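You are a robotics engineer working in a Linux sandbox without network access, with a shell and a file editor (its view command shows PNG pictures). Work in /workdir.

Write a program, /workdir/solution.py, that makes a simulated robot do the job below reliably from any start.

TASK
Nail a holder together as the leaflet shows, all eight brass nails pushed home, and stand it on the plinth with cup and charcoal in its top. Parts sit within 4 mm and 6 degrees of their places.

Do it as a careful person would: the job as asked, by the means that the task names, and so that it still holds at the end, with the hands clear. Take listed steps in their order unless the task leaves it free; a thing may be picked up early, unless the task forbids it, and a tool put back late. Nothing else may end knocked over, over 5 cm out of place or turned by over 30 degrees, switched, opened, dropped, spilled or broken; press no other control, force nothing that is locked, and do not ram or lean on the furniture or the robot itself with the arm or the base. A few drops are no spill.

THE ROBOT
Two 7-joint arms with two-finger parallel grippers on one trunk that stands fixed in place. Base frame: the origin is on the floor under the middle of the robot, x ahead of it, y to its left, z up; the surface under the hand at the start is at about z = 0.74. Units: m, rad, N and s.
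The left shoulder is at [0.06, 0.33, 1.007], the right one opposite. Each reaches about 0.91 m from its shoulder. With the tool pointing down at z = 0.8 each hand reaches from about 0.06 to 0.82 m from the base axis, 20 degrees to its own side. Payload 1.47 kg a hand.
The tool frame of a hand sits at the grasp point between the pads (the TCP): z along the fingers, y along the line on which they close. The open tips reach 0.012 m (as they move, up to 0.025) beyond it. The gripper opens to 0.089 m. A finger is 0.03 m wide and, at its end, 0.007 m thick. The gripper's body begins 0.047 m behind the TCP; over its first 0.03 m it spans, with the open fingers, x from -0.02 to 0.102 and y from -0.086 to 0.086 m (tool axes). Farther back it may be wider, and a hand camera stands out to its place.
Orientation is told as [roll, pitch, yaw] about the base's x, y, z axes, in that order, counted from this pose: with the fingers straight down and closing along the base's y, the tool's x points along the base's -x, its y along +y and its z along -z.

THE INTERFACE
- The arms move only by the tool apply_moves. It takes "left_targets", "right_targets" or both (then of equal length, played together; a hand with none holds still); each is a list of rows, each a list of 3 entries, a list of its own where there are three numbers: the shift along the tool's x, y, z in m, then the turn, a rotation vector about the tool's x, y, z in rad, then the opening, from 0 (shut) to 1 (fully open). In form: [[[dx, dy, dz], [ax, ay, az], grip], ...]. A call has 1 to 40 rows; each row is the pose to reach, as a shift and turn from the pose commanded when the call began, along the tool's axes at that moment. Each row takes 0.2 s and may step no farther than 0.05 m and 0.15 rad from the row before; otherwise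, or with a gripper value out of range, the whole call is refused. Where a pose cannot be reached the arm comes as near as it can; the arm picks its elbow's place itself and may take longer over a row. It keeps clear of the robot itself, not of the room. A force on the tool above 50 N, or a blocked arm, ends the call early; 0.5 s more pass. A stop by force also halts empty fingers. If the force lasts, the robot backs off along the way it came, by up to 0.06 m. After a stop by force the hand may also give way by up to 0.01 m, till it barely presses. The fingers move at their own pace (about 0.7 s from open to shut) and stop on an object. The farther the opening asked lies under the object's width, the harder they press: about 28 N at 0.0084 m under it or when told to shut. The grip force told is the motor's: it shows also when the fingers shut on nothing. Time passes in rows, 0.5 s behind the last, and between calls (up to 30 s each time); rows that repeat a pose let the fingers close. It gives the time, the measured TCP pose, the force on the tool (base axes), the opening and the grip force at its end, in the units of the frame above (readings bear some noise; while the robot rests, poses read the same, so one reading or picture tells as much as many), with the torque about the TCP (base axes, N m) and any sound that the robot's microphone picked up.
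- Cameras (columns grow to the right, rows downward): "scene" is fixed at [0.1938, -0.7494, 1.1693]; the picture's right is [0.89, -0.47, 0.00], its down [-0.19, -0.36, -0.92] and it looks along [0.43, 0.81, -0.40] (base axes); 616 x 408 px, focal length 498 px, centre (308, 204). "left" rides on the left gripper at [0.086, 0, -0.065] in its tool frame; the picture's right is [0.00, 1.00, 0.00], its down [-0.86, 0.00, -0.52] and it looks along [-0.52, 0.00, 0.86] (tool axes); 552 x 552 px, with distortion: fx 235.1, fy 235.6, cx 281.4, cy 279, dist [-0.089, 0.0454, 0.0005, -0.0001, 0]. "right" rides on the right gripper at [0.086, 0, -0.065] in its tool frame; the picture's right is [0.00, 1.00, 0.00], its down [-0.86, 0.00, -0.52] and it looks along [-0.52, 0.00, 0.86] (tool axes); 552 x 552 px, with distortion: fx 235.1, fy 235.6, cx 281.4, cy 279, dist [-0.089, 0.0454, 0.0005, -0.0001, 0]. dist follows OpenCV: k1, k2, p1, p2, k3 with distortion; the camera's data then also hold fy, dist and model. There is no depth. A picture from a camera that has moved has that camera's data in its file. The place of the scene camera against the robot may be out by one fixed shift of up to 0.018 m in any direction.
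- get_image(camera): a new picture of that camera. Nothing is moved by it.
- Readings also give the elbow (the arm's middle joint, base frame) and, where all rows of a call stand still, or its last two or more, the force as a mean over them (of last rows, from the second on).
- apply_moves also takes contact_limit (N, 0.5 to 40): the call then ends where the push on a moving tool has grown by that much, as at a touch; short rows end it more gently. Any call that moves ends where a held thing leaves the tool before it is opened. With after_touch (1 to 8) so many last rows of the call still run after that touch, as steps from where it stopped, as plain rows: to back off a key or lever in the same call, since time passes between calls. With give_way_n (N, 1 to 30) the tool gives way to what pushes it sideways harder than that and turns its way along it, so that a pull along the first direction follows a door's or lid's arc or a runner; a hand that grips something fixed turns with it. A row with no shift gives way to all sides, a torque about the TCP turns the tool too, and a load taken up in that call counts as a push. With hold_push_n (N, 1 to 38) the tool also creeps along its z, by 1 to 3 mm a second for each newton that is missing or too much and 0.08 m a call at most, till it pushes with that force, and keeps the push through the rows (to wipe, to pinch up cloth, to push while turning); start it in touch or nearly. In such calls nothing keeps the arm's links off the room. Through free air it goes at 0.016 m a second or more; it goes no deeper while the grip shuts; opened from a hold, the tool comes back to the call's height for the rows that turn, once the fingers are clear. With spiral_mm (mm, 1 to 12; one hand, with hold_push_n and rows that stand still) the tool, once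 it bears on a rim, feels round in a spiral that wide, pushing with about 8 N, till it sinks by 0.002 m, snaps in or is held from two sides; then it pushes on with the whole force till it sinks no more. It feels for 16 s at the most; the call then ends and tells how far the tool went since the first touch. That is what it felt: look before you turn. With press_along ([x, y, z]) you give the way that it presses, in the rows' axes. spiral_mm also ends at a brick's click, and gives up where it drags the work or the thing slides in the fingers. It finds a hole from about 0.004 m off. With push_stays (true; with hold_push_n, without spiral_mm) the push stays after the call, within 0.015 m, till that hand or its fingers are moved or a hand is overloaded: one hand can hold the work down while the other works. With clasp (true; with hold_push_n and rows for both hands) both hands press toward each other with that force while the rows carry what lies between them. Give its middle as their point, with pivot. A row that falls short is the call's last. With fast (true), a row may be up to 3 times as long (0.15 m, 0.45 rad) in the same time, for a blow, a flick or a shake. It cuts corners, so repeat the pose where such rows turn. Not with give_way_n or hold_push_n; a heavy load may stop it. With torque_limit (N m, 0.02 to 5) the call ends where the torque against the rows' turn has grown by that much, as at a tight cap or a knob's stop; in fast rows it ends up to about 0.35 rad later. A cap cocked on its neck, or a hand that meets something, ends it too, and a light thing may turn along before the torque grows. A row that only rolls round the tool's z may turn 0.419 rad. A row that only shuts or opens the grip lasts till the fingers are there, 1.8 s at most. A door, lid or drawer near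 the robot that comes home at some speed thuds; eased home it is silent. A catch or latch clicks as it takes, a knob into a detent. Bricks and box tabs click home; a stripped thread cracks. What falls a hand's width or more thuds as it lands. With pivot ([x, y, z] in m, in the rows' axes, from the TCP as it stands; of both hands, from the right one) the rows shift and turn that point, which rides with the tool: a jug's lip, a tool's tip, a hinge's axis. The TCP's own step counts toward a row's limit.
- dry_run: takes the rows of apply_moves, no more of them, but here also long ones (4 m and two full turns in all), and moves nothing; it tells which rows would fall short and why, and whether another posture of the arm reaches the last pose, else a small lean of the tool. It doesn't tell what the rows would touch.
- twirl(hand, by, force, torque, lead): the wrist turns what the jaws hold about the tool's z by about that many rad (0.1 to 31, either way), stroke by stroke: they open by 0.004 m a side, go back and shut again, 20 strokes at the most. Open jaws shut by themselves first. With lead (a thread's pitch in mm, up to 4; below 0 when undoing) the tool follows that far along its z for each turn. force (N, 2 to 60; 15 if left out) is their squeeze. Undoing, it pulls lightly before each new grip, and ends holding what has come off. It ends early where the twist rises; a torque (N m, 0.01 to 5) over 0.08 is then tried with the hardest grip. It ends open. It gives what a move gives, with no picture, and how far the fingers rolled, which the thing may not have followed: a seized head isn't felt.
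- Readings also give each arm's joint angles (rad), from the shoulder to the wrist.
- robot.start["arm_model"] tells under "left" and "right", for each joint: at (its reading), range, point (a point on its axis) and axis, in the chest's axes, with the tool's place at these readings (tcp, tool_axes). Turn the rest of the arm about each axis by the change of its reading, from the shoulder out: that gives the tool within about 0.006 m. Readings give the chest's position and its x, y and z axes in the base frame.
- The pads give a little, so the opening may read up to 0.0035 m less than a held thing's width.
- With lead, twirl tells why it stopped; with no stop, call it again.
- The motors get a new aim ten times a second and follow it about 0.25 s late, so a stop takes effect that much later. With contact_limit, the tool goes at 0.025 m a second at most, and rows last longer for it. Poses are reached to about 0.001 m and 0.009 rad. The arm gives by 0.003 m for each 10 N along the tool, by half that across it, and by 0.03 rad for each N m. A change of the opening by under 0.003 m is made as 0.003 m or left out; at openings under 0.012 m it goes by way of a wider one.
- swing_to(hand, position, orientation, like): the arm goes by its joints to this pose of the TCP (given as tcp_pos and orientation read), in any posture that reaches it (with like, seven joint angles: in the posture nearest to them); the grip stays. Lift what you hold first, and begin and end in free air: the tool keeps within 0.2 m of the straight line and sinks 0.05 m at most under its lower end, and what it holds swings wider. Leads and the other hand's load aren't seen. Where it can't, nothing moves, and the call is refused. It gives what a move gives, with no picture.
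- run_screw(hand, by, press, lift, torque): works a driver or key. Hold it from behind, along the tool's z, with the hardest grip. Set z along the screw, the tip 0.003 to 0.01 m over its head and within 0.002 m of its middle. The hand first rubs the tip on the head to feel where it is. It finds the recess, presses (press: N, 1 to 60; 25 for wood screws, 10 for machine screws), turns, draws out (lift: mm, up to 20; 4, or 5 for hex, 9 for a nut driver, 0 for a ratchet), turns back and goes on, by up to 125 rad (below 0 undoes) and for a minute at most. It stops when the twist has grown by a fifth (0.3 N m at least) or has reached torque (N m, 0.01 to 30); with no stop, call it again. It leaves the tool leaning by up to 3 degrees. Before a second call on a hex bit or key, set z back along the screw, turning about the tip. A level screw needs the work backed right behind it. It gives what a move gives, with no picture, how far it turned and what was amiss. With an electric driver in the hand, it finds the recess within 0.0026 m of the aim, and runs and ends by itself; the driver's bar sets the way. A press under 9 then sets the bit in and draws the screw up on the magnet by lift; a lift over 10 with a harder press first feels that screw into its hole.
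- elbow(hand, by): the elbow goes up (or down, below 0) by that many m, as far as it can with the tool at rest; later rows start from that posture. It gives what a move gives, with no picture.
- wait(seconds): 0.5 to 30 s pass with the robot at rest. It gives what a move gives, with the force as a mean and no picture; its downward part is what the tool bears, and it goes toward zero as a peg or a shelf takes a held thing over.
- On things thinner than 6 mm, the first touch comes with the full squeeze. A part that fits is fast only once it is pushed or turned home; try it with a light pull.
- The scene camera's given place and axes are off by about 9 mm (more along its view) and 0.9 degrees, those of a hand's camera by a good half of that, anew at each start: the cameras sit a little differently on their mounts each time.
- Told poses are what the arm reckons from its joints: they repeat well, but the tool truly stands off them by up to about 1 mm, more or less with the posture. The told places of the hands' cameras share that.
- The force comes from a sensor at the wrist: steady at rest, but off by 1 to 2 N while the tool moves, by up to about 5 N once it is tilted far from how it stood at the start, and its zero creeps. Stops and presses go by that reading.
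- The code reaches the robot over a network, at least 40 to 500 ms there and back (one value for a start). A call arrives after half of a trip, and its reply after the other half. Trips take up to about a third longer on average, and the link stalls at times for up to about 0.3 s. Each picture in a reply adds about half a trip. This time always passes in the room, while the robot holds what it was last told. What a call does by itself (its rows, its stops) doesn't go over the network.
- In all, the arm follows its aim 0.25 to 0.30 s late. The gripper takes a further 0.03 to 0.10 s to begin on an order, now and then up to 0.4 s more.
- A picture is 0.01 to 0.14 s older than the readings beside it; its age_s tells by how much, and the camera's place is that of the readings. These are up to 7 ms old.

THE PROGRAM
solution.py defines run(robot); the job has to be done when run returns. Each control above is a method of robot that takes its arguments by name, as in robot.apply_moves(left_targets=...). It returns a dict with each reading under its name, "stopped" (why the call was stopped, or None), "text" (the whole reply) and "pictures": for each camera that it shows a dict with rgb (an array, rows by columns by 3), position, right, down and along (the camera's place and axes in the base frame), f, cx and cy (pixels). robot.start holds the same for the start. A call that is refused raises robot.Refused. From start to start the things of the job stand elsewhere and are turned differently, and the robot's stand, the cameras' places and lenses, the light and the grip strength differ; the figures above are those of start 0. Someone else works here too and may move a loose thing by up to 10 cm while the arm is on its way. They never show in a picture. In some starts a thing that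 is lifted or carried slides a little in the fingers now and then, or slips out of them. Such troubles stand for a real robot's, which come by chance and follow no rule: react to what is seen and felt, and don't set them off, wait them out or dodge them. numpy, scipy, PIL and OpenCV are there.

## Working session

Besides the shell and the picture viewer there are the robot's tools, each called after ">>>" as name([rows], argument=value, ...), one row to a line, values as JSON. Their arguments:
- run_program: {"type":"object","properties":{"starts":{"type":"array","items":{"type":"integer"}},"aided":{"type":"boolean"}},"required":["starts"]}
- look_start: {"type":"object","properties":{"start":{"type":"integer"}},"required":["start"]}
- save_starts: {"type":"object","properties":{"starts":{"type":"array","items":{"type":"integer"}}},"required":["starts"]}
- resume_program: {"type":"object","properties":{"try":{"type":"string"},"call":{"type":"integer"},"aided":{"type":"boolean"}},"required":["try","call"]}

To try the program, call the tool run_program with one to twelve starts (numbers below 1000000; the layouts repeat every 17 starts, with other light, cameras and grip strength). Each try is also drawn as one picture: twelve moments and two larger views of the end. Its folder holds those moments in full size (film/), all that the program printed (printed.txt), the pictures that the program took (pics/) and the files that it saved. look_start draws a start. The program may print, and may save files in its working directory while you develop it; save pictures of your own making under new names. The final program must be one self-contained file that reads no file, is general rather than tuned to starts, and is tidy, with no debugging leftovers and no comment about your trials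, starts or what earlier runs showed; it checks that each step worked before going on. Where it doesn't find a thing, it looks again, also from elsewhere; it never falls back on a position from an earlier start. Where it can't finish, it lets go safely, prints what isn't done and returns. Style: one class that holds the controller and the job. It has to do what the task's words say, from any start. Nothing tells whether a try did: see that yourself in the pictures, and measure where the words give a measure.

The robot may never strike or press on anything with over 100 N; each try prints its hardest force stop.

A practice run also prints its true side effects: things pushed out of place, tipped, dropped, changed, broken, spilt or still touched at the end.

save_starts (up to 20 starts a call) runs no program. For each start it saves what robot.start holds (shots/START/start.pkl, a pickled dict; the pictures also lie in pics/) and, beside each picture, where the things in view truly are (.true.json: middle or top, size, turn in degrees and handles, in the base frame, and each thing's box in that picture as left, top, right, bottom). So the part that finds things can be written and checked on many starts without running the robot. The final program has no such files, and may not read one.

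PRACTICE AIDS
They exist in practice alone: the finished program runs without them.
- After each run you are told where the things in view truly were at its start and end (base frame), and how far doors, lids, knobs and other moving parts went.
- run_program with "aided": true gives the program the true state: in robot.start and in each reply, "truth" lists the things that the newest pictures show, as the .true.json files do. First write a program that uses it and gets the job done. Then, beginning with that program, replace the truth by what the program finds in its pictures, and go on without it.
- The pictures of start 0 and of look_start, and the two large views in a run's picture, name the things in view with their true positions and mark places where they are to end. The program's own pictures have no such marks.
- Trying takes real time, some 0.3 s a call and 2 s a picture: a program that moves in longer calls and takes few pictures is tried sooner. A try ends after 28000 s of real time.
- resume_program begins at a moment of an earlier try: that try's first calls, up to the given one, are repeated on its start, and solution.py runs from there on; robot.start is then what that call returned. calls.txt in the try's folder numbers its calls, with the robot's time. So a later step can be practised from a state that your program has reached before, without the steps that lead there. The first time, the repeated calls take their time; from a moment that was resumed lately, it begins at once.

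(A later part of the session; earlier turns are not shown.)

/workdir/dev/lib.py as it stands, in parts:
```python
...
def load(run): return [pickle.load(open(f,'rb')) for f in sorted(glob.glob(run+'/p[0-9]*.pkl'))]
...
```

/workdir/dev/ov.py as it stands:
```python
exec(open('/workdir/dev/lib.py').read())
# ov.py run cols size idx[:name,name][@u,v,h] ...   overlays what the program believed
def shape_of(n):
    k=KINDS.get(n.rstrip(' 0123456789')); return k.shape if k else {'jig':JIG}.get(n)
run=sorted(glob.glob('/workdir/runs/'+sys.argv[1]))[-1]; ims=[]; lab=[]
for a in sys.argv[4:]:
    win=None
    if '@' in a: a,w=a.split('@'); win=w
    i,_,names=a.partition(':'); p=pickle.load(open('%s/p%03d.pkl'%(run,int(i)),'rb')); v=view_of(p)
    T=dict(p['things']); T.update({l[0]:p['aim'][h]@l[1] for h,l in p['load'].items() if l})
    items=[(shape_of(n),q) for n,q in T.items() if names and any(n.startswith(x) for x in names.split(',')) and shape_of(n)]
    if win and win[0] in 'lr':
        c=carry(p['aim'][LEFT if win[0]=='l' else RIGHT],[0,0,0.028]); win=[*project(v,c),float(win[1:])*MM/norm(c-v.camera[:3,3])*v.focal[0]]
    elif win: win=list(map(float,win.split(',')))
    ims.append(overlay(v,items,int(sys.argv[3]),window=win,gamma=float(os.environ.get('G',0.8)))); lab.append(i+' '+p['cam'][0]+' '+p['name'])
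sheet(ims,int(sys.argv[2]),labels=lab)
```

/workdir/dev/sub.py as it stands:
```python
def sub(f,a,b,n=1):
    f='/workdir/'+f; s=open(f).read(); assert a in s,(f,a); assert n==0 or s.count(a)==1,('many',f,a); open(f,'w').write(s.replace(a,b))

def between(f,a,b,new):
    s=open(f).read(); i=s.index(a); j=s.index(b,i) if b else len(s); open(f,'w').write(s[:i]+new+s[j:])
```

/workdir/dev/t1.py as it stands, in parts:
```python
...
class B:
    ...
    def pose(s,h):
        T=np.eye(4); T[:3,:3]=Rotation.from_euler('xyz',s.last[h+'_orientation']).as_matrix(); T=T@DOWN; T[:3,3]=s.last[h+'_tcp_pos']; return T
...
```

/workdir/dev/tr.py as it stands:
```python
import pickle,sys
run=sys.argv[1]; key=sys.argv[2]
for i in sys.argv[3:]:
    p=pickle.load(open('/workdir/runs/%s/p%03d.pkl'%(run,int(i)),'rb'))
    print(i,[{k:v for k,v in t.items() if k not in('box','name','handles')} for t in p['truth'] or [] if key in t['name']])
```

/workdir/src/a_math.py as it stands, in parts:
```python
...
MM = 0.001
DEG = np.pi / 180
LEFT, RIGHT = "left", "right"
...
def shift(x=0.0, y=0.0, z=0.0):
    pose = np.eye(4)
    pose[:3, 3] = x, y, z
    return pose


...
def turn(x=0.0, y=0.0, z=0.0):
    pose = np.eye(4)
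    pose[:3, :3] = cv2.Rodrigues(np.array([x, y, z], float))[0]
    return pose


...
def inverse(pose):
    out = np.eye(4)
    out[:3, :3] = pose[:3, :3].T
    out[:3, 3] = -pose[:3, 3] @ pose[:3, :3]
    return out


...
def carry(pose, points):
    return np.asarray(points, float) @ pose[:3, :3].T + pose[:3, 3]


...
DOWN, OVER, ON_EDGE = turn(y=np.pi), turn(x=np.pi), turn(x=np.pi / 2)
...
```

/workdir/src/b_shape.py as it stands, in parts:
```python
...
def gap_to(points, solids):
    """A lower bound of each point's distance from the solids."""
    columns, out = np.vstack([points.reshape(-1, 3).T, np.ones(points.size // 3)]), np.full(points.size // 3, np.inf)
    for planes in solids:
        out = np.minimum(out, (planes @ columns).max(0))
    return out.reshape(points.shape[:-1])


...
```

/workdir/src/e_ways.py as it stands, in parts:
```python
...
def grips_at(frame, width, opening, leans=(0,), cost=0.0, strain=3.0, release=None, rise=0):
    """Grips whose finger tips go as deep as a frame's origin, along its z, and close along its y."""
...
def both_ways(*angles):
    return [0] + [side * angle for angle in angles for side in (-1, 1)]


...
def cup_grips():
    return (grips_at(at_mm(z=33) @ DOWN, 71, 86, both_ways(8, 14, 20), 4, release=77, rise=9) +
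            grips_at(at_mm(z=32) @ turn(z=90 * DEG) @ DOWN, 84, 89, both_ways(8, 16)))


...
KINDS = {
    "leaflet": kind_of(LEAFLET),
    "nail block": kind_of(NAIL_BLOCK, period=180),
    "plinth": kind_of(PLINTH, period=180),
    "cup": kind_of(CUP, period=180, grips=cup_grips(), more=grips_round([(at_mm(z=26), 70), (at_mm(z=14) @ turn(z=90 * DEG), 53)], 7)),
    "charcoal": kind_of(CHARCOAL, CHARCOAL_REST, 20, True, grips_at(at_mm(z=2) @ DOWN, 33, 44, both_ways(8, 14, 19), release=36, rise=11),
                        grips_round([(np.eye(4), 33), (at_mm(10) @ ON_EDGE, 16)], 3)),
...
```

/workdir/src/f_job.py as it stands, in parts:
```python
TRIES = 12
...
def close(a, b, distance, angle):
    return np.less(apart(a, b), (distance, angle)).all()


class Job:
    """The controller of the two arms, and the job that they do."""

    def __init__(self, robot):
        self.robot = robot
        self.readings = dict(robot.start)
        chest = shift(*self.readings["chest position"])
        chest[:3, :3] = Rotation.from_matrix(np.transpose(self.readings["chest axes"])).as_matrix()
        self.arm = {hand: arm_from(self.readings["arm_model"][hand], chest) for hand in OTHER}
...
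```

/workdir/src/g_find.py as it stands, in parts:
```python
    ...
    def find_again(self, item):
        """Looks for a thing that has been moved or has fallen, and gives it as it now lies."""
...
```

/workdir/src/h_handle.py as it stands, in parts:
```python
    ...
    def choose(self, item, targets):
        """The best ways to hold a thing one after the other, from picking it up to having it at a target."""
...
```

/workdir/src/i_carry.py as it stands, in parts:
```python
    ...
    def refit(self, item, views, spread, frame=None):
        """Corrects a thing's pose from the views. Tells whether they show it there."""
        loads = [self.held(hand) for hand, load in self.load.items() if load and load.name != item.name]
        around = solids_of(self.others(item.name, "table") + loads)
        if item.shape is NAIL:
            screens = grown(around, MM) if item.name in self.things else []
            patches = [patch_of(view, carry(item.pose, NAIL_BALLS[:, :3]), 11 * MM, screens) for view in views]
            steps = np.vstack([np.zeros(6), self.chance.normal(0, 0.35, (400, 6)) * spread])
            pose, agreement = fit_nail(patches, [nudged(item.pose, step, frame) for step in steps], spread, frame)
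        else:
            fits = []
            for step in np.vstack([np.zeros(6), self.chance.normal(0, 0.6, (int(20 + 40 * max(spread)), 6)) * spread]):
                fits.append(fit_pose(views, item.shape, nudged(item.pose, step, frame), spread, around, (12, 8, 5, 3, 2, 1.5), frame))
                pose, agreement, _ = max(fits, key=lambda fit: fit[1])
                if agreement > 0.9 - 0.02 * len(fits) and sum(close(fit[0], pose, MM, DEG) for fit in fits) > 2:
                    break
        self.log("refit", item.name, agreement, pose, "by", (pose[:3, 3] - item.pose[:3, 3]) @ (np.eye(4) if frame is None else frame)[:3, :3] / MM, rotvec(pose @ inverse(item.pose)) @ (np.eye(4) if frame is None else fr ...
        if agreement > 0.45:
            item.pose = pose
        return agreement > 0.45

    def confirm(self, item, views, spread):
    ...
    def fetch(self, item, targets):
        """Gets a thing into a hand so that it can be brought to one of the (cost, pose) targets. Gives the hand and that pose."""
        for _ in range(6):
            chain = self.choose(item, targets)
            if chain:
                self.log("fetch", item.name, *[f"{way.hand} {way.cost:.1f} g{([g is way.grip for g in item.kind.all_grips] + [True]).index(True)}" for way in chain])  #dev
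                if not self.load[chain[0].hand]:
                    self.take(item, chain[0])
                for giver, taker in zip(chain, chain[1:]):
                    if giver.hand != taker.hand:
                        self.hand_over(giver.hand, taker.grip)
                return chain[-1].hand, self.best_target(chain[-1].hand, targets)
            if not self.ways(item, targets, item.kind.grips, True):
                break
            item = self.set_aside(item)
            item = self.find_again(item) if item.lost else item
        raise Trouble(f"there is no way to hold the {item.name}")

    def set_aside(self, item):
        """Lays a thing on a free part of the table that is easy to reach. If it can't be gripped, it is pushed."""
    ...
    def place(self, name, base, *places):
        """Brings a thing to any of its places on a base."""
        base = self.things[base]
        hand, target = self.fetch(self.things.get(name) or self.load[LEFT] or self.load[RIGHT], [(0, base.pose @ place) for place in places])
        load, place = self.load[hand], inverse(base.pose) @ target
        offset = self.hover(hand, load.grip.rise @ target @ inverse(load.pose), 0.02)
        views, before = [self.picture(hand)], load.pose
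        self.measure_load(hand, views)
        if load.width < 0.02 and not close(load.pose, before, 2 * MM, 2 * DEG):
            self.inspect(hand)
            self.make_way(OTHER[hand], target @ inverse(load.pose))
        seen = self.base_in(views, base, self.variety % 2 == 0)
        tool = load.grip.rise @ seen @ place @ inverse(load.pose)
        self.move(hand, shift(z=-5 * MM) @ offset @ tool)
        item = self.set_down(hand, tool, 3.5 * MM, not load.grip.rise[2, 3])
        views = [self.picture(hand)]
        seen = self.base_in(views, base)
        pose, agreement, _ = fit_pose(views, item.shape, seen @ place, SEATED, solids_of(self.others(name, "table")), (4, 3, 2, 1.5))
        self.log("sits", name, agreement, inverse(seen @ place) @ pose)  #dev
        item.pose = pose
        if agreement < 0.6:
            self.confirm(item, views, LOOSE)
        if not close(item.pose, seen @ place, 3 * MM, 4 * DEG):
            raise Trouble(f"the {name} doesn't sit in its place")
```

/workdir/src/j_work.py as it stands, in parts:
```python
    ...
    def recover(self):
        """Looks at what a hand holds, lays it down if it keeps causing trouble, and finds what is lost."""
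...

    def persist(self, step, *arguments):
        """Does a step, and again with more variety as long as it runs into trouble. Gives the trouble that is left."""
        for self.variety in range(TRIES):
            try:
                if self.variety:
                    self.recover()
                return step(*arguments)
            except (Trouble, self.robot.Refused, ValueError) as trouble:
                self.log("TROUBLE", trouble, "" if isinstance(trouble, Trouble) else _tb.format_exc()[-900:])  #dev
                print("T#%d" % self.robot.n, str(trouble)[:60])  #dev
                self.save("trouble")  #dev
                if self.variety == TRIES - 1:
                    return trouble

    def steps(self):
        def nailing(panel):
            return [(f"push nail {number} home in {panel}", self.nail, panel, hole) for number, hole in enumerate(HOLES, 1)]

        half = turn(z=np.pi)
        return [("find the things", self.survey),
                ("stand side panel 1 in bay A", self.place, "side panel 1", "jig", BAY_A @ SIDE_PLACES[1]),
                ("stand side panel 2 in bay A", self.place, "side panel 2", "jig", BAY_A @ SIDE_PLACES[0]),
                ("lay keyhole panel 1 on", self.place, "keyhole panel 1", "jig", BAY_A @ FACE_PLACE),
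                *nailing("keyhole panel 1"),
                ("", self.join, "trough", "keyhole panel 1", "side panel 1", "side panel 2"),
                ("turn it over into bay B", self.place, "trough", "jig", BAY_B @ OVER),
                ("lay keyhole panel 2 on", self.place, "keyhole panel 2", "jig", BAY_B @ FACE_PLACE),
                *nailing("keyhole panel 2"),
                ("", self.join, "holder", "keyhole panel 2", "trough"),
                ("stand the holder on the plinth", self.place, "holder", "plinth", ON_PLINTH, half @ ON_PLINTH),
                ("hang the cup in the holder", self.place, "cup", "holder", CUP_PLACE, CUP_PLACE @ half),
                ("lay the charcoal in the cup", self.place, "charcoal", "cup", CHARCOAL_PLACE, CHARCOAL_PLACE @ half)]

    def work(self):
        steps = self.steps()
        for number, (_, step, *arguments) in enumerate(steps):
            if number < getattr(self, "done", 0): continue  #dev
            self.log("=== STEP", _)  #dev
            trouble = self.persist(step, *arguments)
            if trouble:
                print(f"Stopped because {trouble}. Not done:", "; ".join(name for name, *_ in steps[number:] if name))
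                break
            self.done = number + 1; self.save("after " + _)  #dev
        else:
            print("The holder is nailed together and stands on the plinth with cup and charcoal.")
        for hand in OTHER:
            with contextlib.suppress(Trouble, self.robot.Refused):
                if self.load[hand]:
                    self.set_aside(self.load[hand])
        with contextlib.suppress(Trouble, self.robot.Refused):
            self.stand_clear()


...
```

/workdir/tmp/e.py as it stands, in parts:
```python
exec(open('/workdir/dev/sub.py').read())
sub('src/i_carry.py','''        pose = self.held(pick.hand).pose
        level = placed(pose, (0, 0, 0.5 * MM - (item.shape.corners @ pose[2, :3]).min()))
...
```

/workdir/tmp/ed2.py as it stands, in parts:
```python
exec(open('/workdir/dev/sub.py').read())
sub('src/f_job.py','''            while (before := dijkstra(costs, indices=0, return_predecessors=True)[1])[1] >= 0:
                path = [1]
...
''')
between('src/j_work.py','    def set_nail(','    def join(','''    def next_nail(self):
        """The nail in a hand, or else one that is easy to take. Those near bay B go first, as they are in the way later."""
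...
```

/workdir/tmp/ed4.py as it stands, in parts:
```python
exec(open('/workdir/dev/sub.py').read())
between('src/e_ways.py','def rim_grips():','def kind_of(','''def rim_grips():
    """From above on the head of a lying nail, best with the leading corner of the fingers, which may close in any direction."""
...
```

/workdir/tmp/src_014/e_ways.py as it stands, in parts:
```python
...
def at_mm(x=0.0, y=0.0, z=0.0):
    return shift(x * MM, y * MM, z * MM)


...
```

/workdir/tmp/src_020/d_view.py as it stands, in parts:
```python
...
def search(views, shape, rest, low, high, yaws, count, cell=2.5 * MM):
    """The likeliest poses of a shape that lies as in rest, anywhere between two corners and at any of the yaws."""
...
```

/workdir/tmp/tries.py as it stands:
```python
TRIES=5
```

```bash
cd /workdir && dev/L 025_start30 636 658 230; ls runs/025_start30/*.pkl | head -8; python3 dev/tr.py 025_start30 cup 1 2;  python3 dev/tr.py 025_start30 charcoal 0 1 2; python3 dev/ov.py 025_start30 2 600 1:cup,charcoal@281,330,170 2:cup@281,330,170
```

```text
#636 1279s swing r <[653.7 -124.1 978] [6.1 1.1 -173.2]> e [-0.1 -0.6 -0.2] F [-0.6 -1.7 0.6] w 88.7 0 q [0.3 0.6 0.1 1.2 -0.1 1.4 0.3]
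#637 1280s swing r <[750.5 -187.5 818.3] [0 7.6 -171.8]> e [-0.3 0.1 -0.3] F [-0.2 -1.3 -0.1] w 88.7 0 q [0.2 0.9 0 1.2 -0 0.9 0.1]
#638 1281s move r <[760.1 -185.6 816.1] [0.1 7.8 -171.8]> e [-0.2 0 0.1] F [-0.2 -1.6 0.4] w 88.7 0.1
#639 1281s pic 0 r take<fetch
#639 1281s refit charcoal 0.7989 <[763 -185.1 747.2] [-0.1 0.1 9.9]> by [-0.7325 0.0816 -0.9628] [-0.0821 0.1245 1.9902] 17
#640 1284s move r <[760 -185.9 814.8] [0.1 7.8 -170]> e [0.4 -0.3 -0.2] F [-0.3 -1.6 0.3] w 44.5 0
#641 1286s move r <[759.5 -185.3 775.2] [0.1 7.9 -170]> e [-0.1 0.3 0.2] F [-0.3 -1.5 0.5] w 44.5 0
#642 1288s move r <[759.4 -185.3 775.2] [0.1 7.9 -170]> e [-0.2 0.3 0.2] F [-0.3 -1.5 0.5] w 32.8 26
#643 1290s move r <[759.5 -185.5 815.1] [0.1 7.8 -170]> e [-0.1 0.1 0.1] F [-0.2 -1.6 0.3] w 32.8 25.6
#644 1292s move r <[750 -188.1 817.7] [0.1 7.9 -170.1]> e [-0.2 -0.5 0.1] F [-0.4 -1.6 0.2] w 32.8 25.7
#645 1295s swing r <[689.3 -66.1 987.5] [2 12.3 -132.4]> e [-0.3 0.6 -0.1] F [-0.6 -1.7 0.4] w 32.8 25.2 q [0.4 0.6 0 1.2 0.1 1.1 -0.5]
#646 1297s swing r <[615.2 -6.3 979.4] [-1 7.9 -100.3]> e [0.4 0.3 -0.2] F [-0.5 -1.5 0.6] w 32.8 26 q [0.4 0.6 0.1 1.3 0.1 1.2 -0.9]
#647 1298s move r <[614.6 -6.7 954.6] [-1 7.9 -100.4]> e [-0.2 -0.1 -0] F [-0.1 -1.7 0.3] w 32.8 25.6
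#648 1298s pic 1 r place<persist
#648 1298s refit charcoal 0.9178 <[614.6 -4.3 925.4] [0.8 1.4 80.2]> by [-1.3187 0.0729 1.0546] [-0.0706 -1.3362 -0.435] 7
#648 1298s refit cup 0.5156 <[624.3 -1.4 864.5] [0.9 0 79.9]> by [9.5345 1.5646 1.4296] [-0.0081 0.0137 0.147] 25
#649 1300s move r <[624.6 -4.7 952.1] [-1.3 9.4 -100.9]> e [0.2 -0.1 -0.1] F [0 -1.6 -0.1] w 32.8 25.6
#650 1304s move r <[624.2 -4.6 917.3] [-1.3 9.4 -100.9]> e [-0.2 -0 0.1] F [-0.3 -1.7 0.4] w 32.8 25.7
#651 1305s move r <[624.3 -4.6 917.4] [-1.3 9.4 -100.9]> e [-0.1 -0 0.1] F [-0.4 -1.9 0.1] w 32.8 25.8
#652 1306s move r <[624.4 -4.7 917.2] [-0.8 9.4 -100.8]> e [-0 -0.1 -0.1] F [-0.4 -1.5 0.5] w 35.6 0 heard: thud
#653 1309s move r <[624.2 -4.7 972.7] [-0.8 9.4 -100.8]> e [-0.2 -0.1 0.4] F [-0.2 -1.8 0.3] w 35.6 0
#654 1310s move r <[624.2 -4.8 972.5] [-0.8 9.4 -100.8]> e [-0.2 -0.2 0.2] F [-0.1 -1.9 0.3] w 88.7 0.1
#655 1310s pic 2 r place<persist
#655 1310s refit cup 0.448 <[627.4 -1.7 865.2] [0.9 0 78.8]> by [3.0645 -0.3261 0.6506] [-0.0216 -0.0161 -1.1473] 23
#655 1310s sits charcoal 0.2473 <[0.2 -0.1 -0.1] [-0 -0 0]>
#655 1310s refit charcoal 0.4303 <[633.4 6.6 872.9] [2.5 0 80.7]> by [8.7184 7.9079 -4.1088] [0.2725 1.5411 0.8205] 25
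#655 1310s TROUBLE the charcoal isn't where it was 
#655 1310s === STATE 655 trouble
#656 1315s swing r <[419.5 -300.1 960.3] [0 -0 -90]> e [-0.5 -0.1 0.3] F [-0.5 -1.6 0.2] w 88.7 0.1 q [0.1 -0.4 -0 2.4 -0 1.1 -1.5]
#657 1318s swing r <[673.9 -35.3 962.3] [2.1 11.8 -145.2]> e [0.3 -0.2 -0.3] F [-0.4 -1.3 0] w 88.7 0.1 q [0.5 0.6 -0 1.3 0 1 -0.2]
#658 1319s move r <[673.3 -34.8 952.6] [2.1 11.9 -145.1]> e [-0.3 0.3 -0] F [-0.5 -1.8 0.6] w 88.7 0.1
runs/025_start30/p000.pkl
runs/025_start30/p001.pkl
runs/025_start30/p002.pkl
runs/025_start30/p003.pkl
runs/025_start30/p004.pkl
runs/025_start30/p005.pkl
runs/025_start30/p006.pkl
runs/025_start30/p007.pkl
1 [{'centre': [-0.052, -0.915, 0.02], 'size': [0.084, 0.072, 0.04], 'yaw': -147.0, 'tilt': 180, 'foot_top_z': [0.0, 0.04]}]
2 [{'centre': [-0.052, -0.915, 0.02], 'size': [0.084, 0.072, 0.04], 'yaw': -147.0, 'tilt': 180, 'foot_top_z': [0.0, 0.04]}]
0 [{'centre': [0.764, -0.184, 0.748], 'size': [0.033, 0.033, 0.016], 'yaw': 31.0, 'tilt': 0, 'foot_top_z': [0.74, 0.756]}]
1 [{'centre': [0.615, -0.002, 0.927], 'size': [0.033, 0.033, 0.016], 'yaw': 101.0, 'tilt': 1, 'foot_top_z': [0.919, 0.936]}]
2 [{'centre': [0.626, 0.0, 0.789], 'size': [0.033, 0.033, 0.016], 'yaw': 103.0, 'tilt': 0, 'foot_top_z': [0.781, 0.797]}]
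```

View /workdir/tmp/m.png

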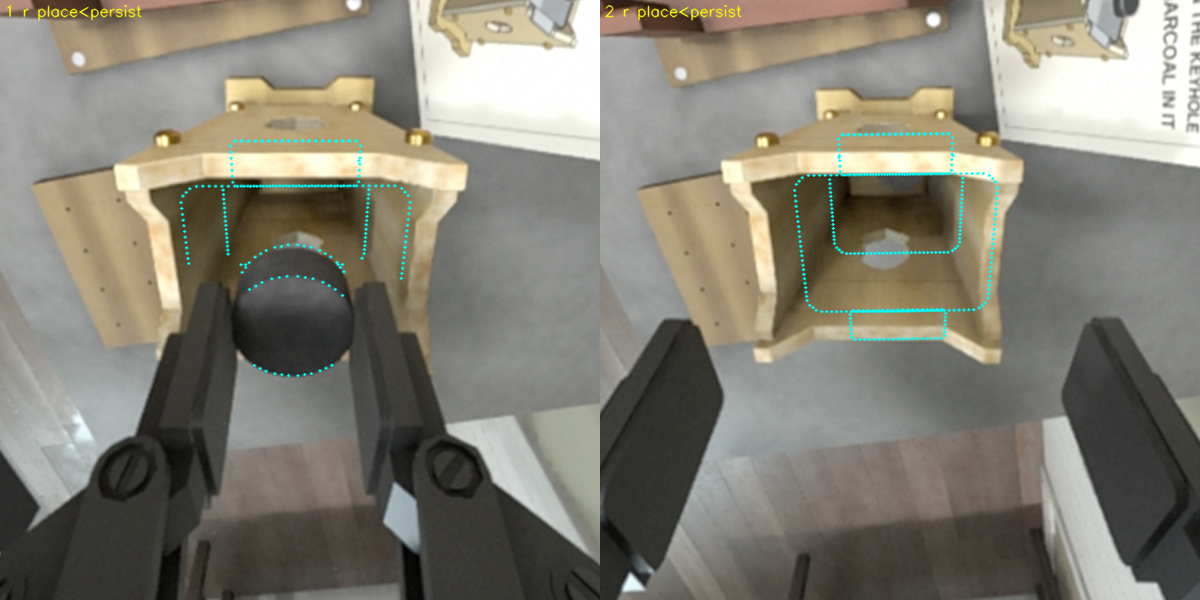

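```bash
cd /workdir && ls runs/025_start30/film; dev/L 024_start30 615 635 200; tail -45 runs/025_start30/calls.txt | head -8 | cut -c1-200; cat runs/02[0-4]_*/log.txt | python3 -c "
import sys,re,collections,numpy as np
D=collections.defaultdict(list); last=''
for l in sys.stdin:
    m=re.search(r'pic \d+ . (\w+)',l)
    if m: last=m[1]
    m=re.search(r's (refit|sits) ([a-z ]+?)( \d+)? (0[.\d]*) <',l)
    if m: D[m[2],m[1],last].append(float(m[4]))
for k in sorted(D): v=np.sort(D[k]); print(k,len(v),v[:6].round(2),np.median(v).round(2))
"
```

```text
00_0s.png
01_38s.png
02_104s.png
03_154s.png
04_218s.png
05_309s.png
06_476s.png
07_660s.png
08_856s.png
09_1008s.png
10_1182s.png
11_1381s.png
#615 1226s pic 106 r look<looks_at
#616 1227s swing r <[591.1 -230.7 927.9] [5.6 10.7 -141.8]> e [0.5 0.2 -0.1] F [-0.4 -1.9 0.2] w 88.7 0.1 q [0.2 0.1 -0.1 2.1 0 0.7 -0.5]
#617 1227s pic 107 r look<looks_at
#617 1227s found cup 0.7253 <[610 -122.8 739.4] [-0 -0 0.9]> [0 0.73 0.72 0.43 0.45 0.4 0.42 0 0.68 0.7 0.69 0.7 0.7 0.7 0.69 0.71 0.3 0.68 0.07 0.47 0.38 0.2 0.7 0.5 0.28 0.41 0.26 0.7 0.23 0.39 0.11
#617 1227s fetch cup right 0.0 g14 right 0.6 g14
#618 1250s swing r <[610 -122.8 865.1] [0 0.2 90.7]> e [0 -0 -0.1] F [-0.4 -1.7 0.5] w 88.7 0 q [0.4 0.5 -0.1 1.7 0 1 1.9]
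#619 1252s move r <[610.3 -123 825.6] [0 0.2 90.8]> e [0.3 -0.2 0.4] F [0 -1.3 0.6] w 88.7 0
#620 1252s pic 108 r take<fetch
#620 1252s refit cup 0.6926 <[609.5 -121.5 738.4] [0 -0 0.8]> by [-0.495 1.2926 -0.9774] [0.0101 0.0021 -0.0924] 11
#621 1253s move r <[609.2 -121.6 824] [0 0.2 90.8]> e [-0.3 -0.1 -0.3] F [-0.2 -1.6 0.5] w 88.7 0
#622 1256s move r <[609.5 -121.6 784.3] [0 0.2 90.8]> e [0 -0.1 0] F [-0.2 -1.5 0.4] w 88.7 0
#623 1257s move r <[609.6 -121.6 784.7] [0 0.2 90.8]> e [0.1 -0.1 0.4] F [-0.6 -1.6 1.4] w 83.5 28
#624 1260s move r <[609.3 -121.2 824.3] [0 0.2 90.8]> e [-0.2 0.3 0] F [-0.3 -1.5 0] w 83.5 27.7
#625 1261s move r <[609.4 -121.2 864.1] [0 0.2 90.8]> e [-0.1 0.3 -0.2] F [-0.3 -1.7 -0.3] w 83.5 28.4
#626 1265s swing r <[590.1 -101.9 992.2] [11.8 0.4 114.7]> e [0.2 -0 0.4] F [0.1 -1.5 0.4] w 83.5 27.3 q [0.5 0.6 -0.1 1.2 0 1.6 1.5]
#627 1266s swing r <[615 -2.5 995.1] [-0.2 0.1 169.8]> e [0.4 0.3 0.6] F [0.1 -1.6 0.2] w 83.5 28.1 q [0.5 0.6 0 1.1 -0 1.4 0.7]
#628 1268s move r <[614.7 -2.8 975.1] [-0.1 0.1 169.9]> e [0.1 0 0.6] F [-0.4 -1.8 0.4] w 83.5 27.7
#629 1268s pic 109 r place<persist
#629 1268s refit cup 0.7258 <[612.6 -2.3 930.1] [1 -0.1 80]> by [-2.0818 -0.0141 -1.2836] [0.0205 -1.0736 -0.073] 9
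#629 1268s refit holder 0.7012 <[614.6 -2.6 836.4] [-162.2 -89.9 -117.7]> by [0.1059 0.1682 -0.0698] [-0.0026 -0.0011 0.0878] 10
#630 1269s move r <[616.1 -3 968.7] [0 1.1 169.9]> e [0.2 -0.1 0.6] F [-0.3 -1.5 0] w 83.5 27.7
#631 1274s move r <[616 -2.6 909.1] [0 1 169.9]> e [0.1 0.3 8.5] F [-0.4 -2 0.5] w 83.5 27.7 stopped in row 11 (right hand): CONTACT
#632 1274s move r <[616.1 -2.6 909.1] [0 1.1 169.9]> e [0.2 0.3 0] F [-0.5 -2 0.4] w 83.5 27.8
#633 1275s move r <[616.1 -2.6 909.1] [0 1.1 169.9]> e [0.2 0.3 0] F [-0.4 -2 0.3] w 88.7 0
#634 1278s move r <[616 -2.9 958.9] [0 1.1 169.9]> e [0.1 -0 -0.2] F [-0.3 -1.6 0.2] w 88.7 0
#635 1278s pic 110 r place<persist
#635 1278s refit holder 0.8087 <[615 -2.5 836.3] [-110.4 -89.9 -169.7]> by [0.3578 0.0893 -0.1172] [-0.0559 -0.024 -0.1914] 8
#635 1278s sits cup 0.714 <[-0.5 0 0.1] [1 0 -0.1]>
#635 1278s === STATE 635 after hang the cup in the holder
#635 1278s === STEP lay the charcoal in the cup
#635 1278s fetch charcoal right 0.4 g3 right 5.2 g3
633 1271.2 s apply_moves
634 1273.9 s apply_moves
635 1274.0 s get_image
636 1279.1 s swing_to
637 1280.5 s swing_to
638 1281.3 s apply_moves
639 1281.4 s get_image
640 1283.5 s apply_moves
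('charcoal', 'refit', 'look') 1 [0.69] 0.69
('charcoal', 'refit', 'place') 4 [0.57 0.89 0.94 0.95] 0.91
('charcoal', 'refit', 'take') 6 [0.43 0.57 0.76 0.78 0.82 0.82] 0.77
('charcoal', 'sits', 'place') 1 [0.21] 0.21
('cup', 'refit', 'place') 5 [0.45 0.45 0.53 0.73 0.81] 0.53
('cup', 'refit', 'take') 2 [0.68 0.69] 0.69
('cup', 'sits', 'place') 1 [0.71] 0.71
('fallen nail', 'refit', 'hand_over') 6 [0.83 0.88 0.89 0.92 0.92 0.95] 0.9
('fallen nail', 'refit', 'push') 3 [0.82 0.92 0.93] 0.92
('fallen nail', 'refit', 'set_nail') 4 [0.67 0.7  0.71 0.82] 0.7
('fallen nail', 'refit', 'take') 11 [0.   0.   0.34 0.4  0.77 0.9 ] 0.9
('holder', 'refit', 'hand_over') 2 [0.68 0.75] 0.71
('holder', 'refit', 'look') 1 [0.71] 0.71
('holder', 'refit', 'place') 3 [0.66 0.7  0.81] 0.7
('holder', 'refit', 'take') 1 [0.8] 0.8
('holder', 'sits', 'place') 1 [0.71] 0.71
('keyhole panel', 'refit', 'place') 24 [0.83 0.85 0.86 0.86 0.87 0.88] 0.89
('keyhole panel', 'refit', 'set_nail') 77 [0.26 0.57 0.68 0.74 0.76 0.79] 0.86
('keyhole panel', 'refit', 'take') 28 [0.85 0.86 0.87 0.87 0.87 0.87] 0.9
('keyhole panel', 'sits', 'place') 24 [0.78 0.78 0.81 0.82 0.83 0.83] 0.86
('nail', 'refit', 'drag') 15 [0.   0.7  0.71 0.76 0.8  0.81] 0.9
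('nail', 'refit', 'hand_over') 112 [0.36 0.37 0.63 0.67 0.71 0.72] 0.89
('nail', 'refit', 'run') 36 [0.   0.88 0.89 0.89 0.9  0.9 ] 0.94
('nail', 'refit', 'set_nail') 118 [0.47 0.49 0.49 0.5  0.51 0.51] 0.77
('nail', 'refit', 'take') 107 [0.64 0.7  0.77 0.79 0.82 0.84] 0.94
('plinth', 'refit', 'look') 1 [0.79] 0.79
('plinth', 'refit', 'place') 1 [0.69] 0.69
('side panel', 'refit', 'place') 34 [0.6  0.62 0.69 0.87 0.88 0.88] 0.91
('side panel', 'refit', 'take') 31 [0.81 0.81 0.82 0.82 0.84 0.85] 0.86
('side panel', 'sits', 'place') 30 [0.68 0.74 0.75 0.76 0.76 0.77] 0.89
('trough', 'refit', 'hand_over') 20 [0.56 0.56 0.58 0.59 0.59 0.6 ] 0.64
('trough', 'refit', 'look') 2 [0.68 0.69] 0.69
('trough', 'refit', 'place') 10 [0.65 0.67 0.68 0.68 0.68 0.69] 0.69
('trough', 'refit', 'take') 10 [0.69 0.71 0.73 0.74 0.75 0.77] 0.76
('trough', 'sits', 'place') 10 [0.71 0.72 0.75 0.78 0.78 0.78] 0.78
```

View /workdir/runs/025_start30/film.png

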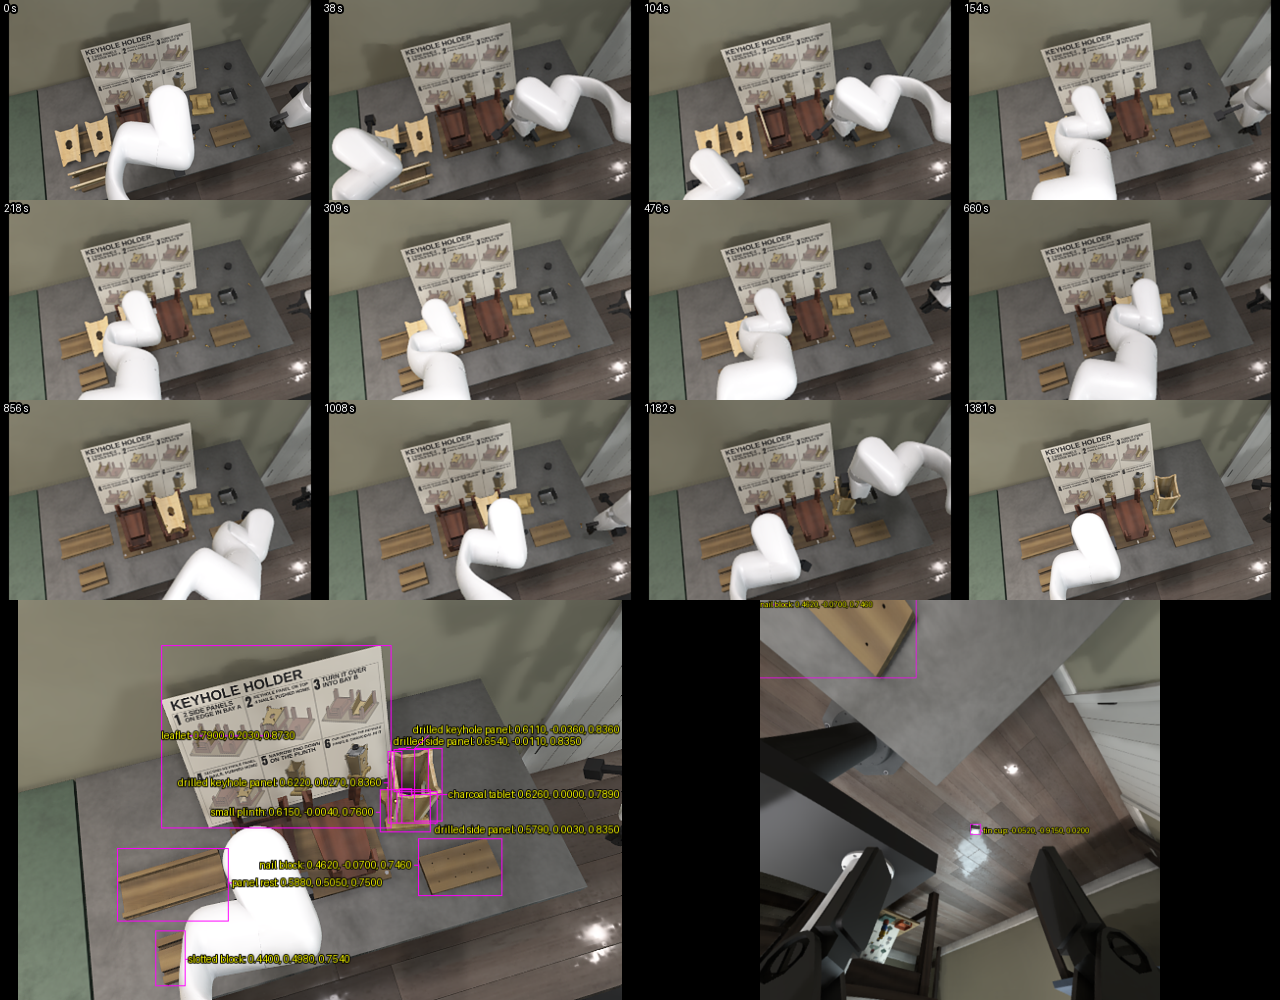

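```bash
cd /workdir && dev/L 024_start30 586 604 220; sed -n 586,604p runs/025_start30/calls.txt | cut -c1-150;  python3 dev/tr.py 024_start30 cup 100 101 102 103 108 109; python3 dev/ov.py 024_start30 3 520 102:cup@281,330,170 108:cup@281,330,170 109:cup@281,330,220
```

```text
#586 1176s move r <[571.1 5.7 937.1] [-5.7 -0.1 79.9]> e [-0.7 0.3 -0.1] F [0 -1.9 -1.2] w 7.6 27.9
#587 1180s move r <[571.9 5.7 899.8] [-5.8 -0.1 79.9]> e [0.1 0.3 5.1] F [-1.1 -1.7 5.8] w 7.6 27.8
#588 1181s move r <[571.8 5.3 899.9] [-5.8 -0.2 79.9]> e [0 -0.1 0.1] F [0.5 -1.1 0.7] w 7.6 28.5
#589 1182s move r <[571.7 5.3 899.9] [-5.8 -0.2 79.9]> e [-0.1 -0.1 0.1] F [0.1 -1.7 0.3] w 22 0.1
#590 1186s move r <[565.1 6.1 969.6] [-5.8 -0.2 79.9]> e [0.2 -0.4 0.1] F [0.1 -1.8 0.6] w 22 0.1
#591 1187s move r <[565.1 6.1 969.7] [-5.8 -0.2 79.9]> e [0.2 -0.4 0.2] F [0.2 -1.7 0.6] w 88.7 0.1
#592 1187s pic 101 r place<persist
#592 1187s refit plinth 0.6857 <[614.5 -2.4 741.2] [0 -0 80.3]> by [-0.6448 -0.3776 1.1633] [0.0377 0.0183 0.001] 11
#592 1187s sits holder 0.7086 <[-1.2 -0.1 0.3] [-0.2 -0 0]>
#592 1187s === STATE 592 after stand the holder on the plinth
#592 1187s === STEP hang the cup in the holder
#592 1187s fetch cup right 0.0 g14 right 0.6 g14
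#593 1191s swing r <[570.3 -105.6 940.2] [4.7 2.4 76.4]> e [-0.3 1.6 -0.4] F [0.2 -1.8 0.5] w 88.7 0 q [0.5 0.4 -0.1 1.6 0 1.3 2.2]
#594 1193s swing r <[613.4 -117.7 866.3] [0.1 -0.1 90.1]> e [-0.2 -0.5 -0.1] F [0.2 -1.6 0.6] w 88.7 0.1 q [0.4 0.5 -0.1 1.6 0 1 1.9]
#595 1194s move r <[613.6 -116.9 826] [0.2 -0.1 90.1]> e [0 0.3 -0.4] F [0 -2 0.6] w 88.7 0.1
#596 1194s pic 102 r take<fetch
#596 1194s refit cup 0.6826 <[613.8 -115.6 739.4] [0 -0 0.4]> by [0.1909 1.6492 -1.1167] [0.0023 -0.0345 0.1276] 11
#597 1196s move r <[613.1 -115.3 825.3] [0.1 -0.1 90.2]> e [-0.6 0.3 0.1] F [0.2 -1.8 0.6] w 88.7 0.2
#598 1199s move r <[613.6 -115.2 785.2] [0.1 -0.1 90.1]> e [-0.1 0.4 -0] F [0.1 -1.9 0.5] w 88.7 0
#599 1200s move r <[613.7 -115.2 785.5] [0.1 -0.1 90.1]> e [-0 0.4 0.3] F [0.2 -2 0.7] w 84.1 28
#600 1202s move r <[613.5 -115.6 818.9] [0 -0.2 90.1]> e [-0.2 -0 -21.3] F [-0.5 -1.9 0.8] w 70 0 stopped in row 2 (right hand): the held thing left the tool
#600 1202s TROUBLE the cup slipped out of the right hand 
#600 1202s === STATE 600 trouble
#601 1203s move r <[613.6 -115.4 863.2] [0.1 -0.1 90.1]> e [-0.1 0.2 -0.7] F [-0.3 -1.8 0.4] w 69.7 0
#602 1206s swing r <[420.6 -299.8 959.9] [0 -0 44.9]> e [0.6 0.2 -0.1] F [0 -1.7 0.7] w 69.7 0.1 q [0.1 -0.4 0 2.4 0 1.1 2.4]
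#603 1208s move r <[419.9 -299.7 960.2] [0 -0.1 44.9]> e [-0.1 0.3 0.2] F [-0.2 -1.7 0.8] w 88.7 0.1
#604 1213s swing r <[654.5 -139.3 929.8] [11 5.4 -97.3]> e [0.3 0.2 0.5] F [-0.1 -1.8 0.5] w 88.7 0.1 q [0.2 0.4 0.1 1.7 -0.1 0.8 -1.1]
586 1172.9 s apply_moves
587 1176.6 s apply_moves
588 1177.4 s apply_moves
589 1178.5 s apply_moves
590 1182.1 s apply_moves
591 1183.5 s apply_moves
592 1183.6 s get_image
593 1186.7 s swing_to
594 1188.6 s swing_to
595 1189.8 s apply_moves
596 1189.9 s get_image
597 1191.2 s apply_moves
598 1194.2 s apply_moves
599 1196.0 s apply_moves
600 1199.0 s apply_moves
601 1200.6 s apply_moves
602 1203.3 s swing_to
603 1205.1 s apply_moves
604 1210.0 s swing_to
100 [{'centre': [0.614, -0.116, 0.76], 'size': [0.084, 0.072, 0.04], 'yaw': -180.0, 'tilt': 0, 'foot_top_z': [0.74, 0.78]}]
101 [{'centre': [0.614, -0.116, 0.76], 'size': [0.084, 0.072, 0.04], 'yaw': -180.0, 'tilt': 0, 'foot_top_z': [0.74, 0.78]}]
102 [{'centre': [0.614, -0.116, 0.76], 'size': [0.084, 0.072, 0.04], 'yaw': -180.0, 'tilt': 0, 'foot_top_z': [0.74, 0.78]}]
103 [{'centre': [0.61, -0.122, 0.76], 'size': [0.084, 0.072, 0.04], 'yaw': -179.0, 'tilt': 0, 'foot_top_z': [0.74, 0.78]}]
108 [{'centre': [0.61, -0.122, 0.76], 'size': [0.084, 0.072, 0.04], 'yaw': -179.0, 'tilt': 0, 'foot_top_z': [0.74, 0.78]}]
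109 [{'centre': [0.615, -0.003, 0.95], 'size': [0.084, 0.072, 0.04], 'yaw': -100.0, 'tilt': 0, 'foot_top_z': [0.93, 0.97]}]
```

View /workdir/tmp/m.png

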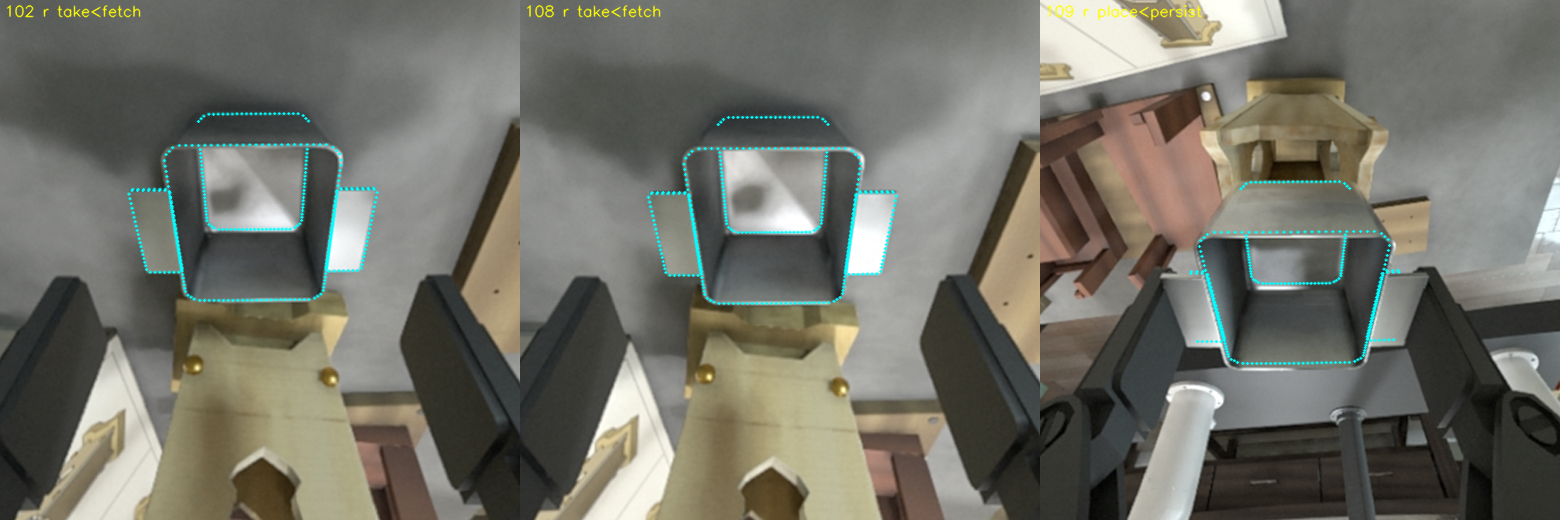

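```bash
cd /workdir && cat > tmp/t.py <<'E'
exec(open('/workdir/dev/lib.py').read())
import re,collections
D=collections.defaultdict(list)
for f in glob.glob('runs/02[0-4]_*/log.txt'):
  for l in open(f):
    m=re.search(r's sits ([a-z ]+?)( \d+)? (0[.\d]*) <\[(.*?)\] \[(.*?)\]',l)
    if m:
        P=shift(*np.array(m[4].split(),float)*MM); P[:3,:3]=Rotation.from_euler('xyz',np.array(m[5].split(),float)*DEG).as_matrix(); s=KINDS[m[1]].shape
        D[m[1]].append(gap_to(carry(P,s.corners),s.solids).max()/MM)
for k,v in D.items(): s=KINDS[k].shape; print(k,np.sort(v)[-8:].round(1),np.median(v).round(1),(gap_to(s.corners,s.solids).max()/MM).round(1))
E
python3 tmp/t.py
```

```text
side panel [0.8 0.8 0.9 0.9 0.9 1.  1.1 1.3] 0.7 0.1
keyhole panel [0.9 0.9 0.9 0.9 0.9 1.1 1.1 1.1] 0.7 0.0
trough [2.1 2.2 2.2 2.2 2.4 2.5 2.9 2.9] 2.2 0.1
holder [1.2] 1.2 0.0
cup [0.8] 0.8 0.0
charcoal [0.4] 0.4 0.0
```

```bash
cd /workdir && python3 - <<'E'
exec(open('/workdir/dev/sub.py').read())
sub('src/e_ways.py','grips_at(at_mm(z=32) @ turn(z=90 * DEG)','grips_at(at_mm(z=27) @ turn(z=90 * DEG)')
sub('src/e_ways.py','grips_at(at_mm(z=2) @ DOWN, 33, 44, both_ways(8, 14, 19), release=36, rise=11)','grips_at(DOWN, 33, 44, both_ways(8, 14, 19), release=36, rise=13)')
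sub('src/i_carry.py','''        if agreement > 0.45:
            item.pose = pose
        return agreement > 0.45
''','''        shown = agreement > (max(0.56 - 0.02 * self.variety, 0.45) if item.name in self.things else 0.45)
        if shown:
            item.pose = pose
        return shown
''')
sub('src/f_job.py','''class Job:''','''def sits(item, pose, slack=4 * MM):
    """Whether no corner of a thing stands out by more than the slack from the room that it would take at a pose."""
    return gap_to(carry(inverse(pose) @ item.pose, item.shape.corners), item.shape.solids).max() < slack


class Job:''')
sub('src/i_carry.py','''        """Brings a thing to any of its places on a base."""
        base = self.things[base]
        hand, target = self.fetch(self.things.get(name) or self.load[LEFT] or self.load[RIGHT], [(0, base.pose @ place) for place in places])
''','''        """Brings a thing to any of its places on a base, unless it is there."""
        base, item = self.things[base], self.things.get(name)
        if item and any(sits(item, base.pose @ place, 5 * MM) for place in places):
            return
        hand, target = self.fetch(item or self.load[LEFT] or self.load[RIGHT], [(0, base.pose @ place) for place in places])
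''')
sub('src/i_carry.py','''        if not close(item.pose, seen @ place, 3 * MM, 4 * DEG):
''','''        if not sits(item, seen @ place):
''')
sub('src/i_carry.py','''        for _ in range(6):
            chain = self.choose(item, targets)
''','''        for load in self.load.values():
            if load and load is not item:
                self.find_again(self.set_aside(load))
        for _ in range(6):
            chain = self.choose(item, targets)
''')
between('src/j_work.py','    def persist(','    def steps(','''    def persist(self, steps):
        """Does the last step. After trouble it does so again with more variety, and first mends the placings just before it.

        Gives the trouble that is left.
        """
        placings = list(itertools.takewhile(lambda step: step[1] == self.place, steps[-2::-1]))[::-1]
        for self.variety in range(TRIES):
            try:
                if self.variety:
                    self.recover()
                for _, step, *arguments in placings * bool(self.variety and not self.standing) + steps[-1:]:
                    step(*arguments)
                return None
            except (Trouble, self.robot.Refused, ValueError) as trouble:
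                self.log("TROUBLE", trouble, "" if isinstance(trouble, Trouble) else _tb.format_exc()[-900:])  #dev
                print("T#%d" % self.robot.n, str(trouble)[:60])  #dev
                self.save("trouble")  #dev
                if self.variety == TRIES - 1:
                    return trouble

''')
sub('src/j_work.py','''        for number, (_, step, *arguments) in enumerate(steps):
''','''        for number in range(len(steps)):
            _ = steps[number][0]  #dev
''')
sub('src/j_work.py','self.persist(step, *arguments)','self.persist(steps[:number + 1])')
E
echo "TRIES=6" > tmp/tries.py; python3 dev/build.py dev/x_all.py tmp/tries.py; cat dev/t_nails.py
```

```text
built 2193
exec(open('dev/lib.py').read())
for s in map(int,sys.argv[1:]):
    V,J,T=survey(s); self=offline_job(s); old=[n.pose for n in self.loose_nails()]
    for n in self.loose_nails(): del self.things[n.name]
    L=[]; Job.log=lambda self,*a:L.append('%.2f*%.2f'%(a[1],a[2]))
    t=time.time(); self.locate_nails(V,*(J[:2,3]+TABLE))
    o=[]
    for n in self.loose_nails():
        p=min(old,key=lambda p:norm(p[:3,3]-n.pose[:3,3])); o.append('%.0f/%.0f'%(norm(p[:3,3]-n.pose[:3,3])/MM,np.arccos(np.clip(p[:3,2]@n.pose[:3,2],-1,1))/DEG))
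    print(s,len(V),len(old),len(o),' '.join(o),'|',' '.join(L),'%.0fs'%(time.time()-t),flush=True)
```

```bash
cd /workdir && dev/T dev/t_nails.py 0 1 2 3 4 5 6 7 8 -- 9 10 11 12 13 14 15 16 | sed 's/0\././g' | cut -c1-170
```

```text
0 12 8 8 1/0 1/0 1/0 1/0 0/0 1/0 0/1 0/0 | .24*.93 .21*.94 .21*.93 .20*.95 .20*.92 .19*.95 .19*.92 .18*.93 9s
1 12 8 8 1/0 1/0 1/0 1/0 1/0 1/0 1/0 1/0 | .24*.94 .24*.95 .23*.93 .22*.91 .21*.95 .21*.93 .20*.95 .20*.86 9s
2 12 8 8 1/0 1/0 1/0 1/0 0/0 1/0 1/0 1/0 | .22*.93 .20*.96 .19*.95 .18*.93 .18*.89 .18*.95 .15*.90 .15*.93 9s
3 12 8 8 1/0 0/0 0/0 1/0 0/0 1/1 1/0 1/0 | .27*.84 .26*.88 .26*.92 .25*.95 .23*.93 .23*.94 .22*.89 .21*.91 10s
4 12 8 8 1/0 1/0 1/0 1/0 1/0 1/0 1/0 1/0 | .24*.94 .24*.93 .24*.94 .24*.90 .22*.94 .21*.93 .19*.92 .17*.83 8s
5 12 8 8 1/0 1/0 1/0 1/0 0/0 1/0 1/0 1/128 | .23*.94 .23*.94 .23*.94 .23*.95 .22*.94 .21*.94 .19*.92 .18*.95 9s
6 12 8 8 1/0 0/0 0/0 1/1 0/0 1/0 1/1 1/1 | .26*.93 .25*.92 .25*.94 .24*.93 .23*.92 .23*.94 .23*.92 .18*.89 9s
7 12 8 8 1/0 1/0 1/0 1/0 1/0 1/0 1/0 1/0 | .26*.95 .26*.96 .25*.93 .23*.94 .23*.94 .22*.94 .22*.93 .22*.93 10s
8 12 8 8 1/1 0/0 0/1 1/1 0/0 1/1 1/1 1/0 | .25*.91 .22*.92 .20*.88 .19*.92 .19*.92 .18*.92 .18*.89 .17*.90 11s
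9 12 8 8 1/0 1/1 1/0 1/0 1/0 1/0 1/0 1/0 | .24*.95 .22*.93 .21*.95 .21*.95 .20*.95 .20*.93 .19*.92 .18*.92 11s
10 12 8 8 1/1 1/1 1/0 1/0 1/0 1/1 0/1 0/0 | .20*.93 .18*.94 .17*.76 .17*.89 .17*.88 .17*.93 .15*.90 .14*.85 9s
11 12 8 8 1/1 1/1 1/0 0/0 1/0 1/1 1/1 1/0 | .20*.72 .20*.70 .20*.94 .19*.93 .19*.93 .18*.92 .17*.91 .17*.93 9s
12 12 8 8 1/0 1/0 1/0 0/0 1/0 1/0 1/0 1/1 | .26*.93 .23*.93 .22*.92 .21*.93 .21*.92 .19*.92 .18*.93 .18*.88 11s
13 12 8 8 1/0 1/0 1/0 1/0 1/0 1/0 1/0 1/0 | .26*.93 .25*.92 .25*.93 .25*.94 .25*.94 .22*.93 .22*.96 .20*.94 10s
14 12 8 8 1/0 1/0 1/0 1/0 1/0 0/0 1/0 0/1 | .27*.95 .22*.92 .22*.94 .21*.92 .21*.94 .20*.93 .20*.92 .19*.91 9s
15 12 8 8 1/0 1/0 1/3 1/0 1/0 1/0 1/1 1/0 | .26*.93 .22*.90 .20*.88 .19*.92 .19*.90 .17*.87 .16*.93 .14*.92 11s
16 12 8 8 1/0 1/0 1/0 1/0 1/1 1/1 1/0 1/0 | .21*.94 .21*.94 .20*.94 .20*.94 .20*.85 .19*.93 .19*.94 .17*.92 10s
```

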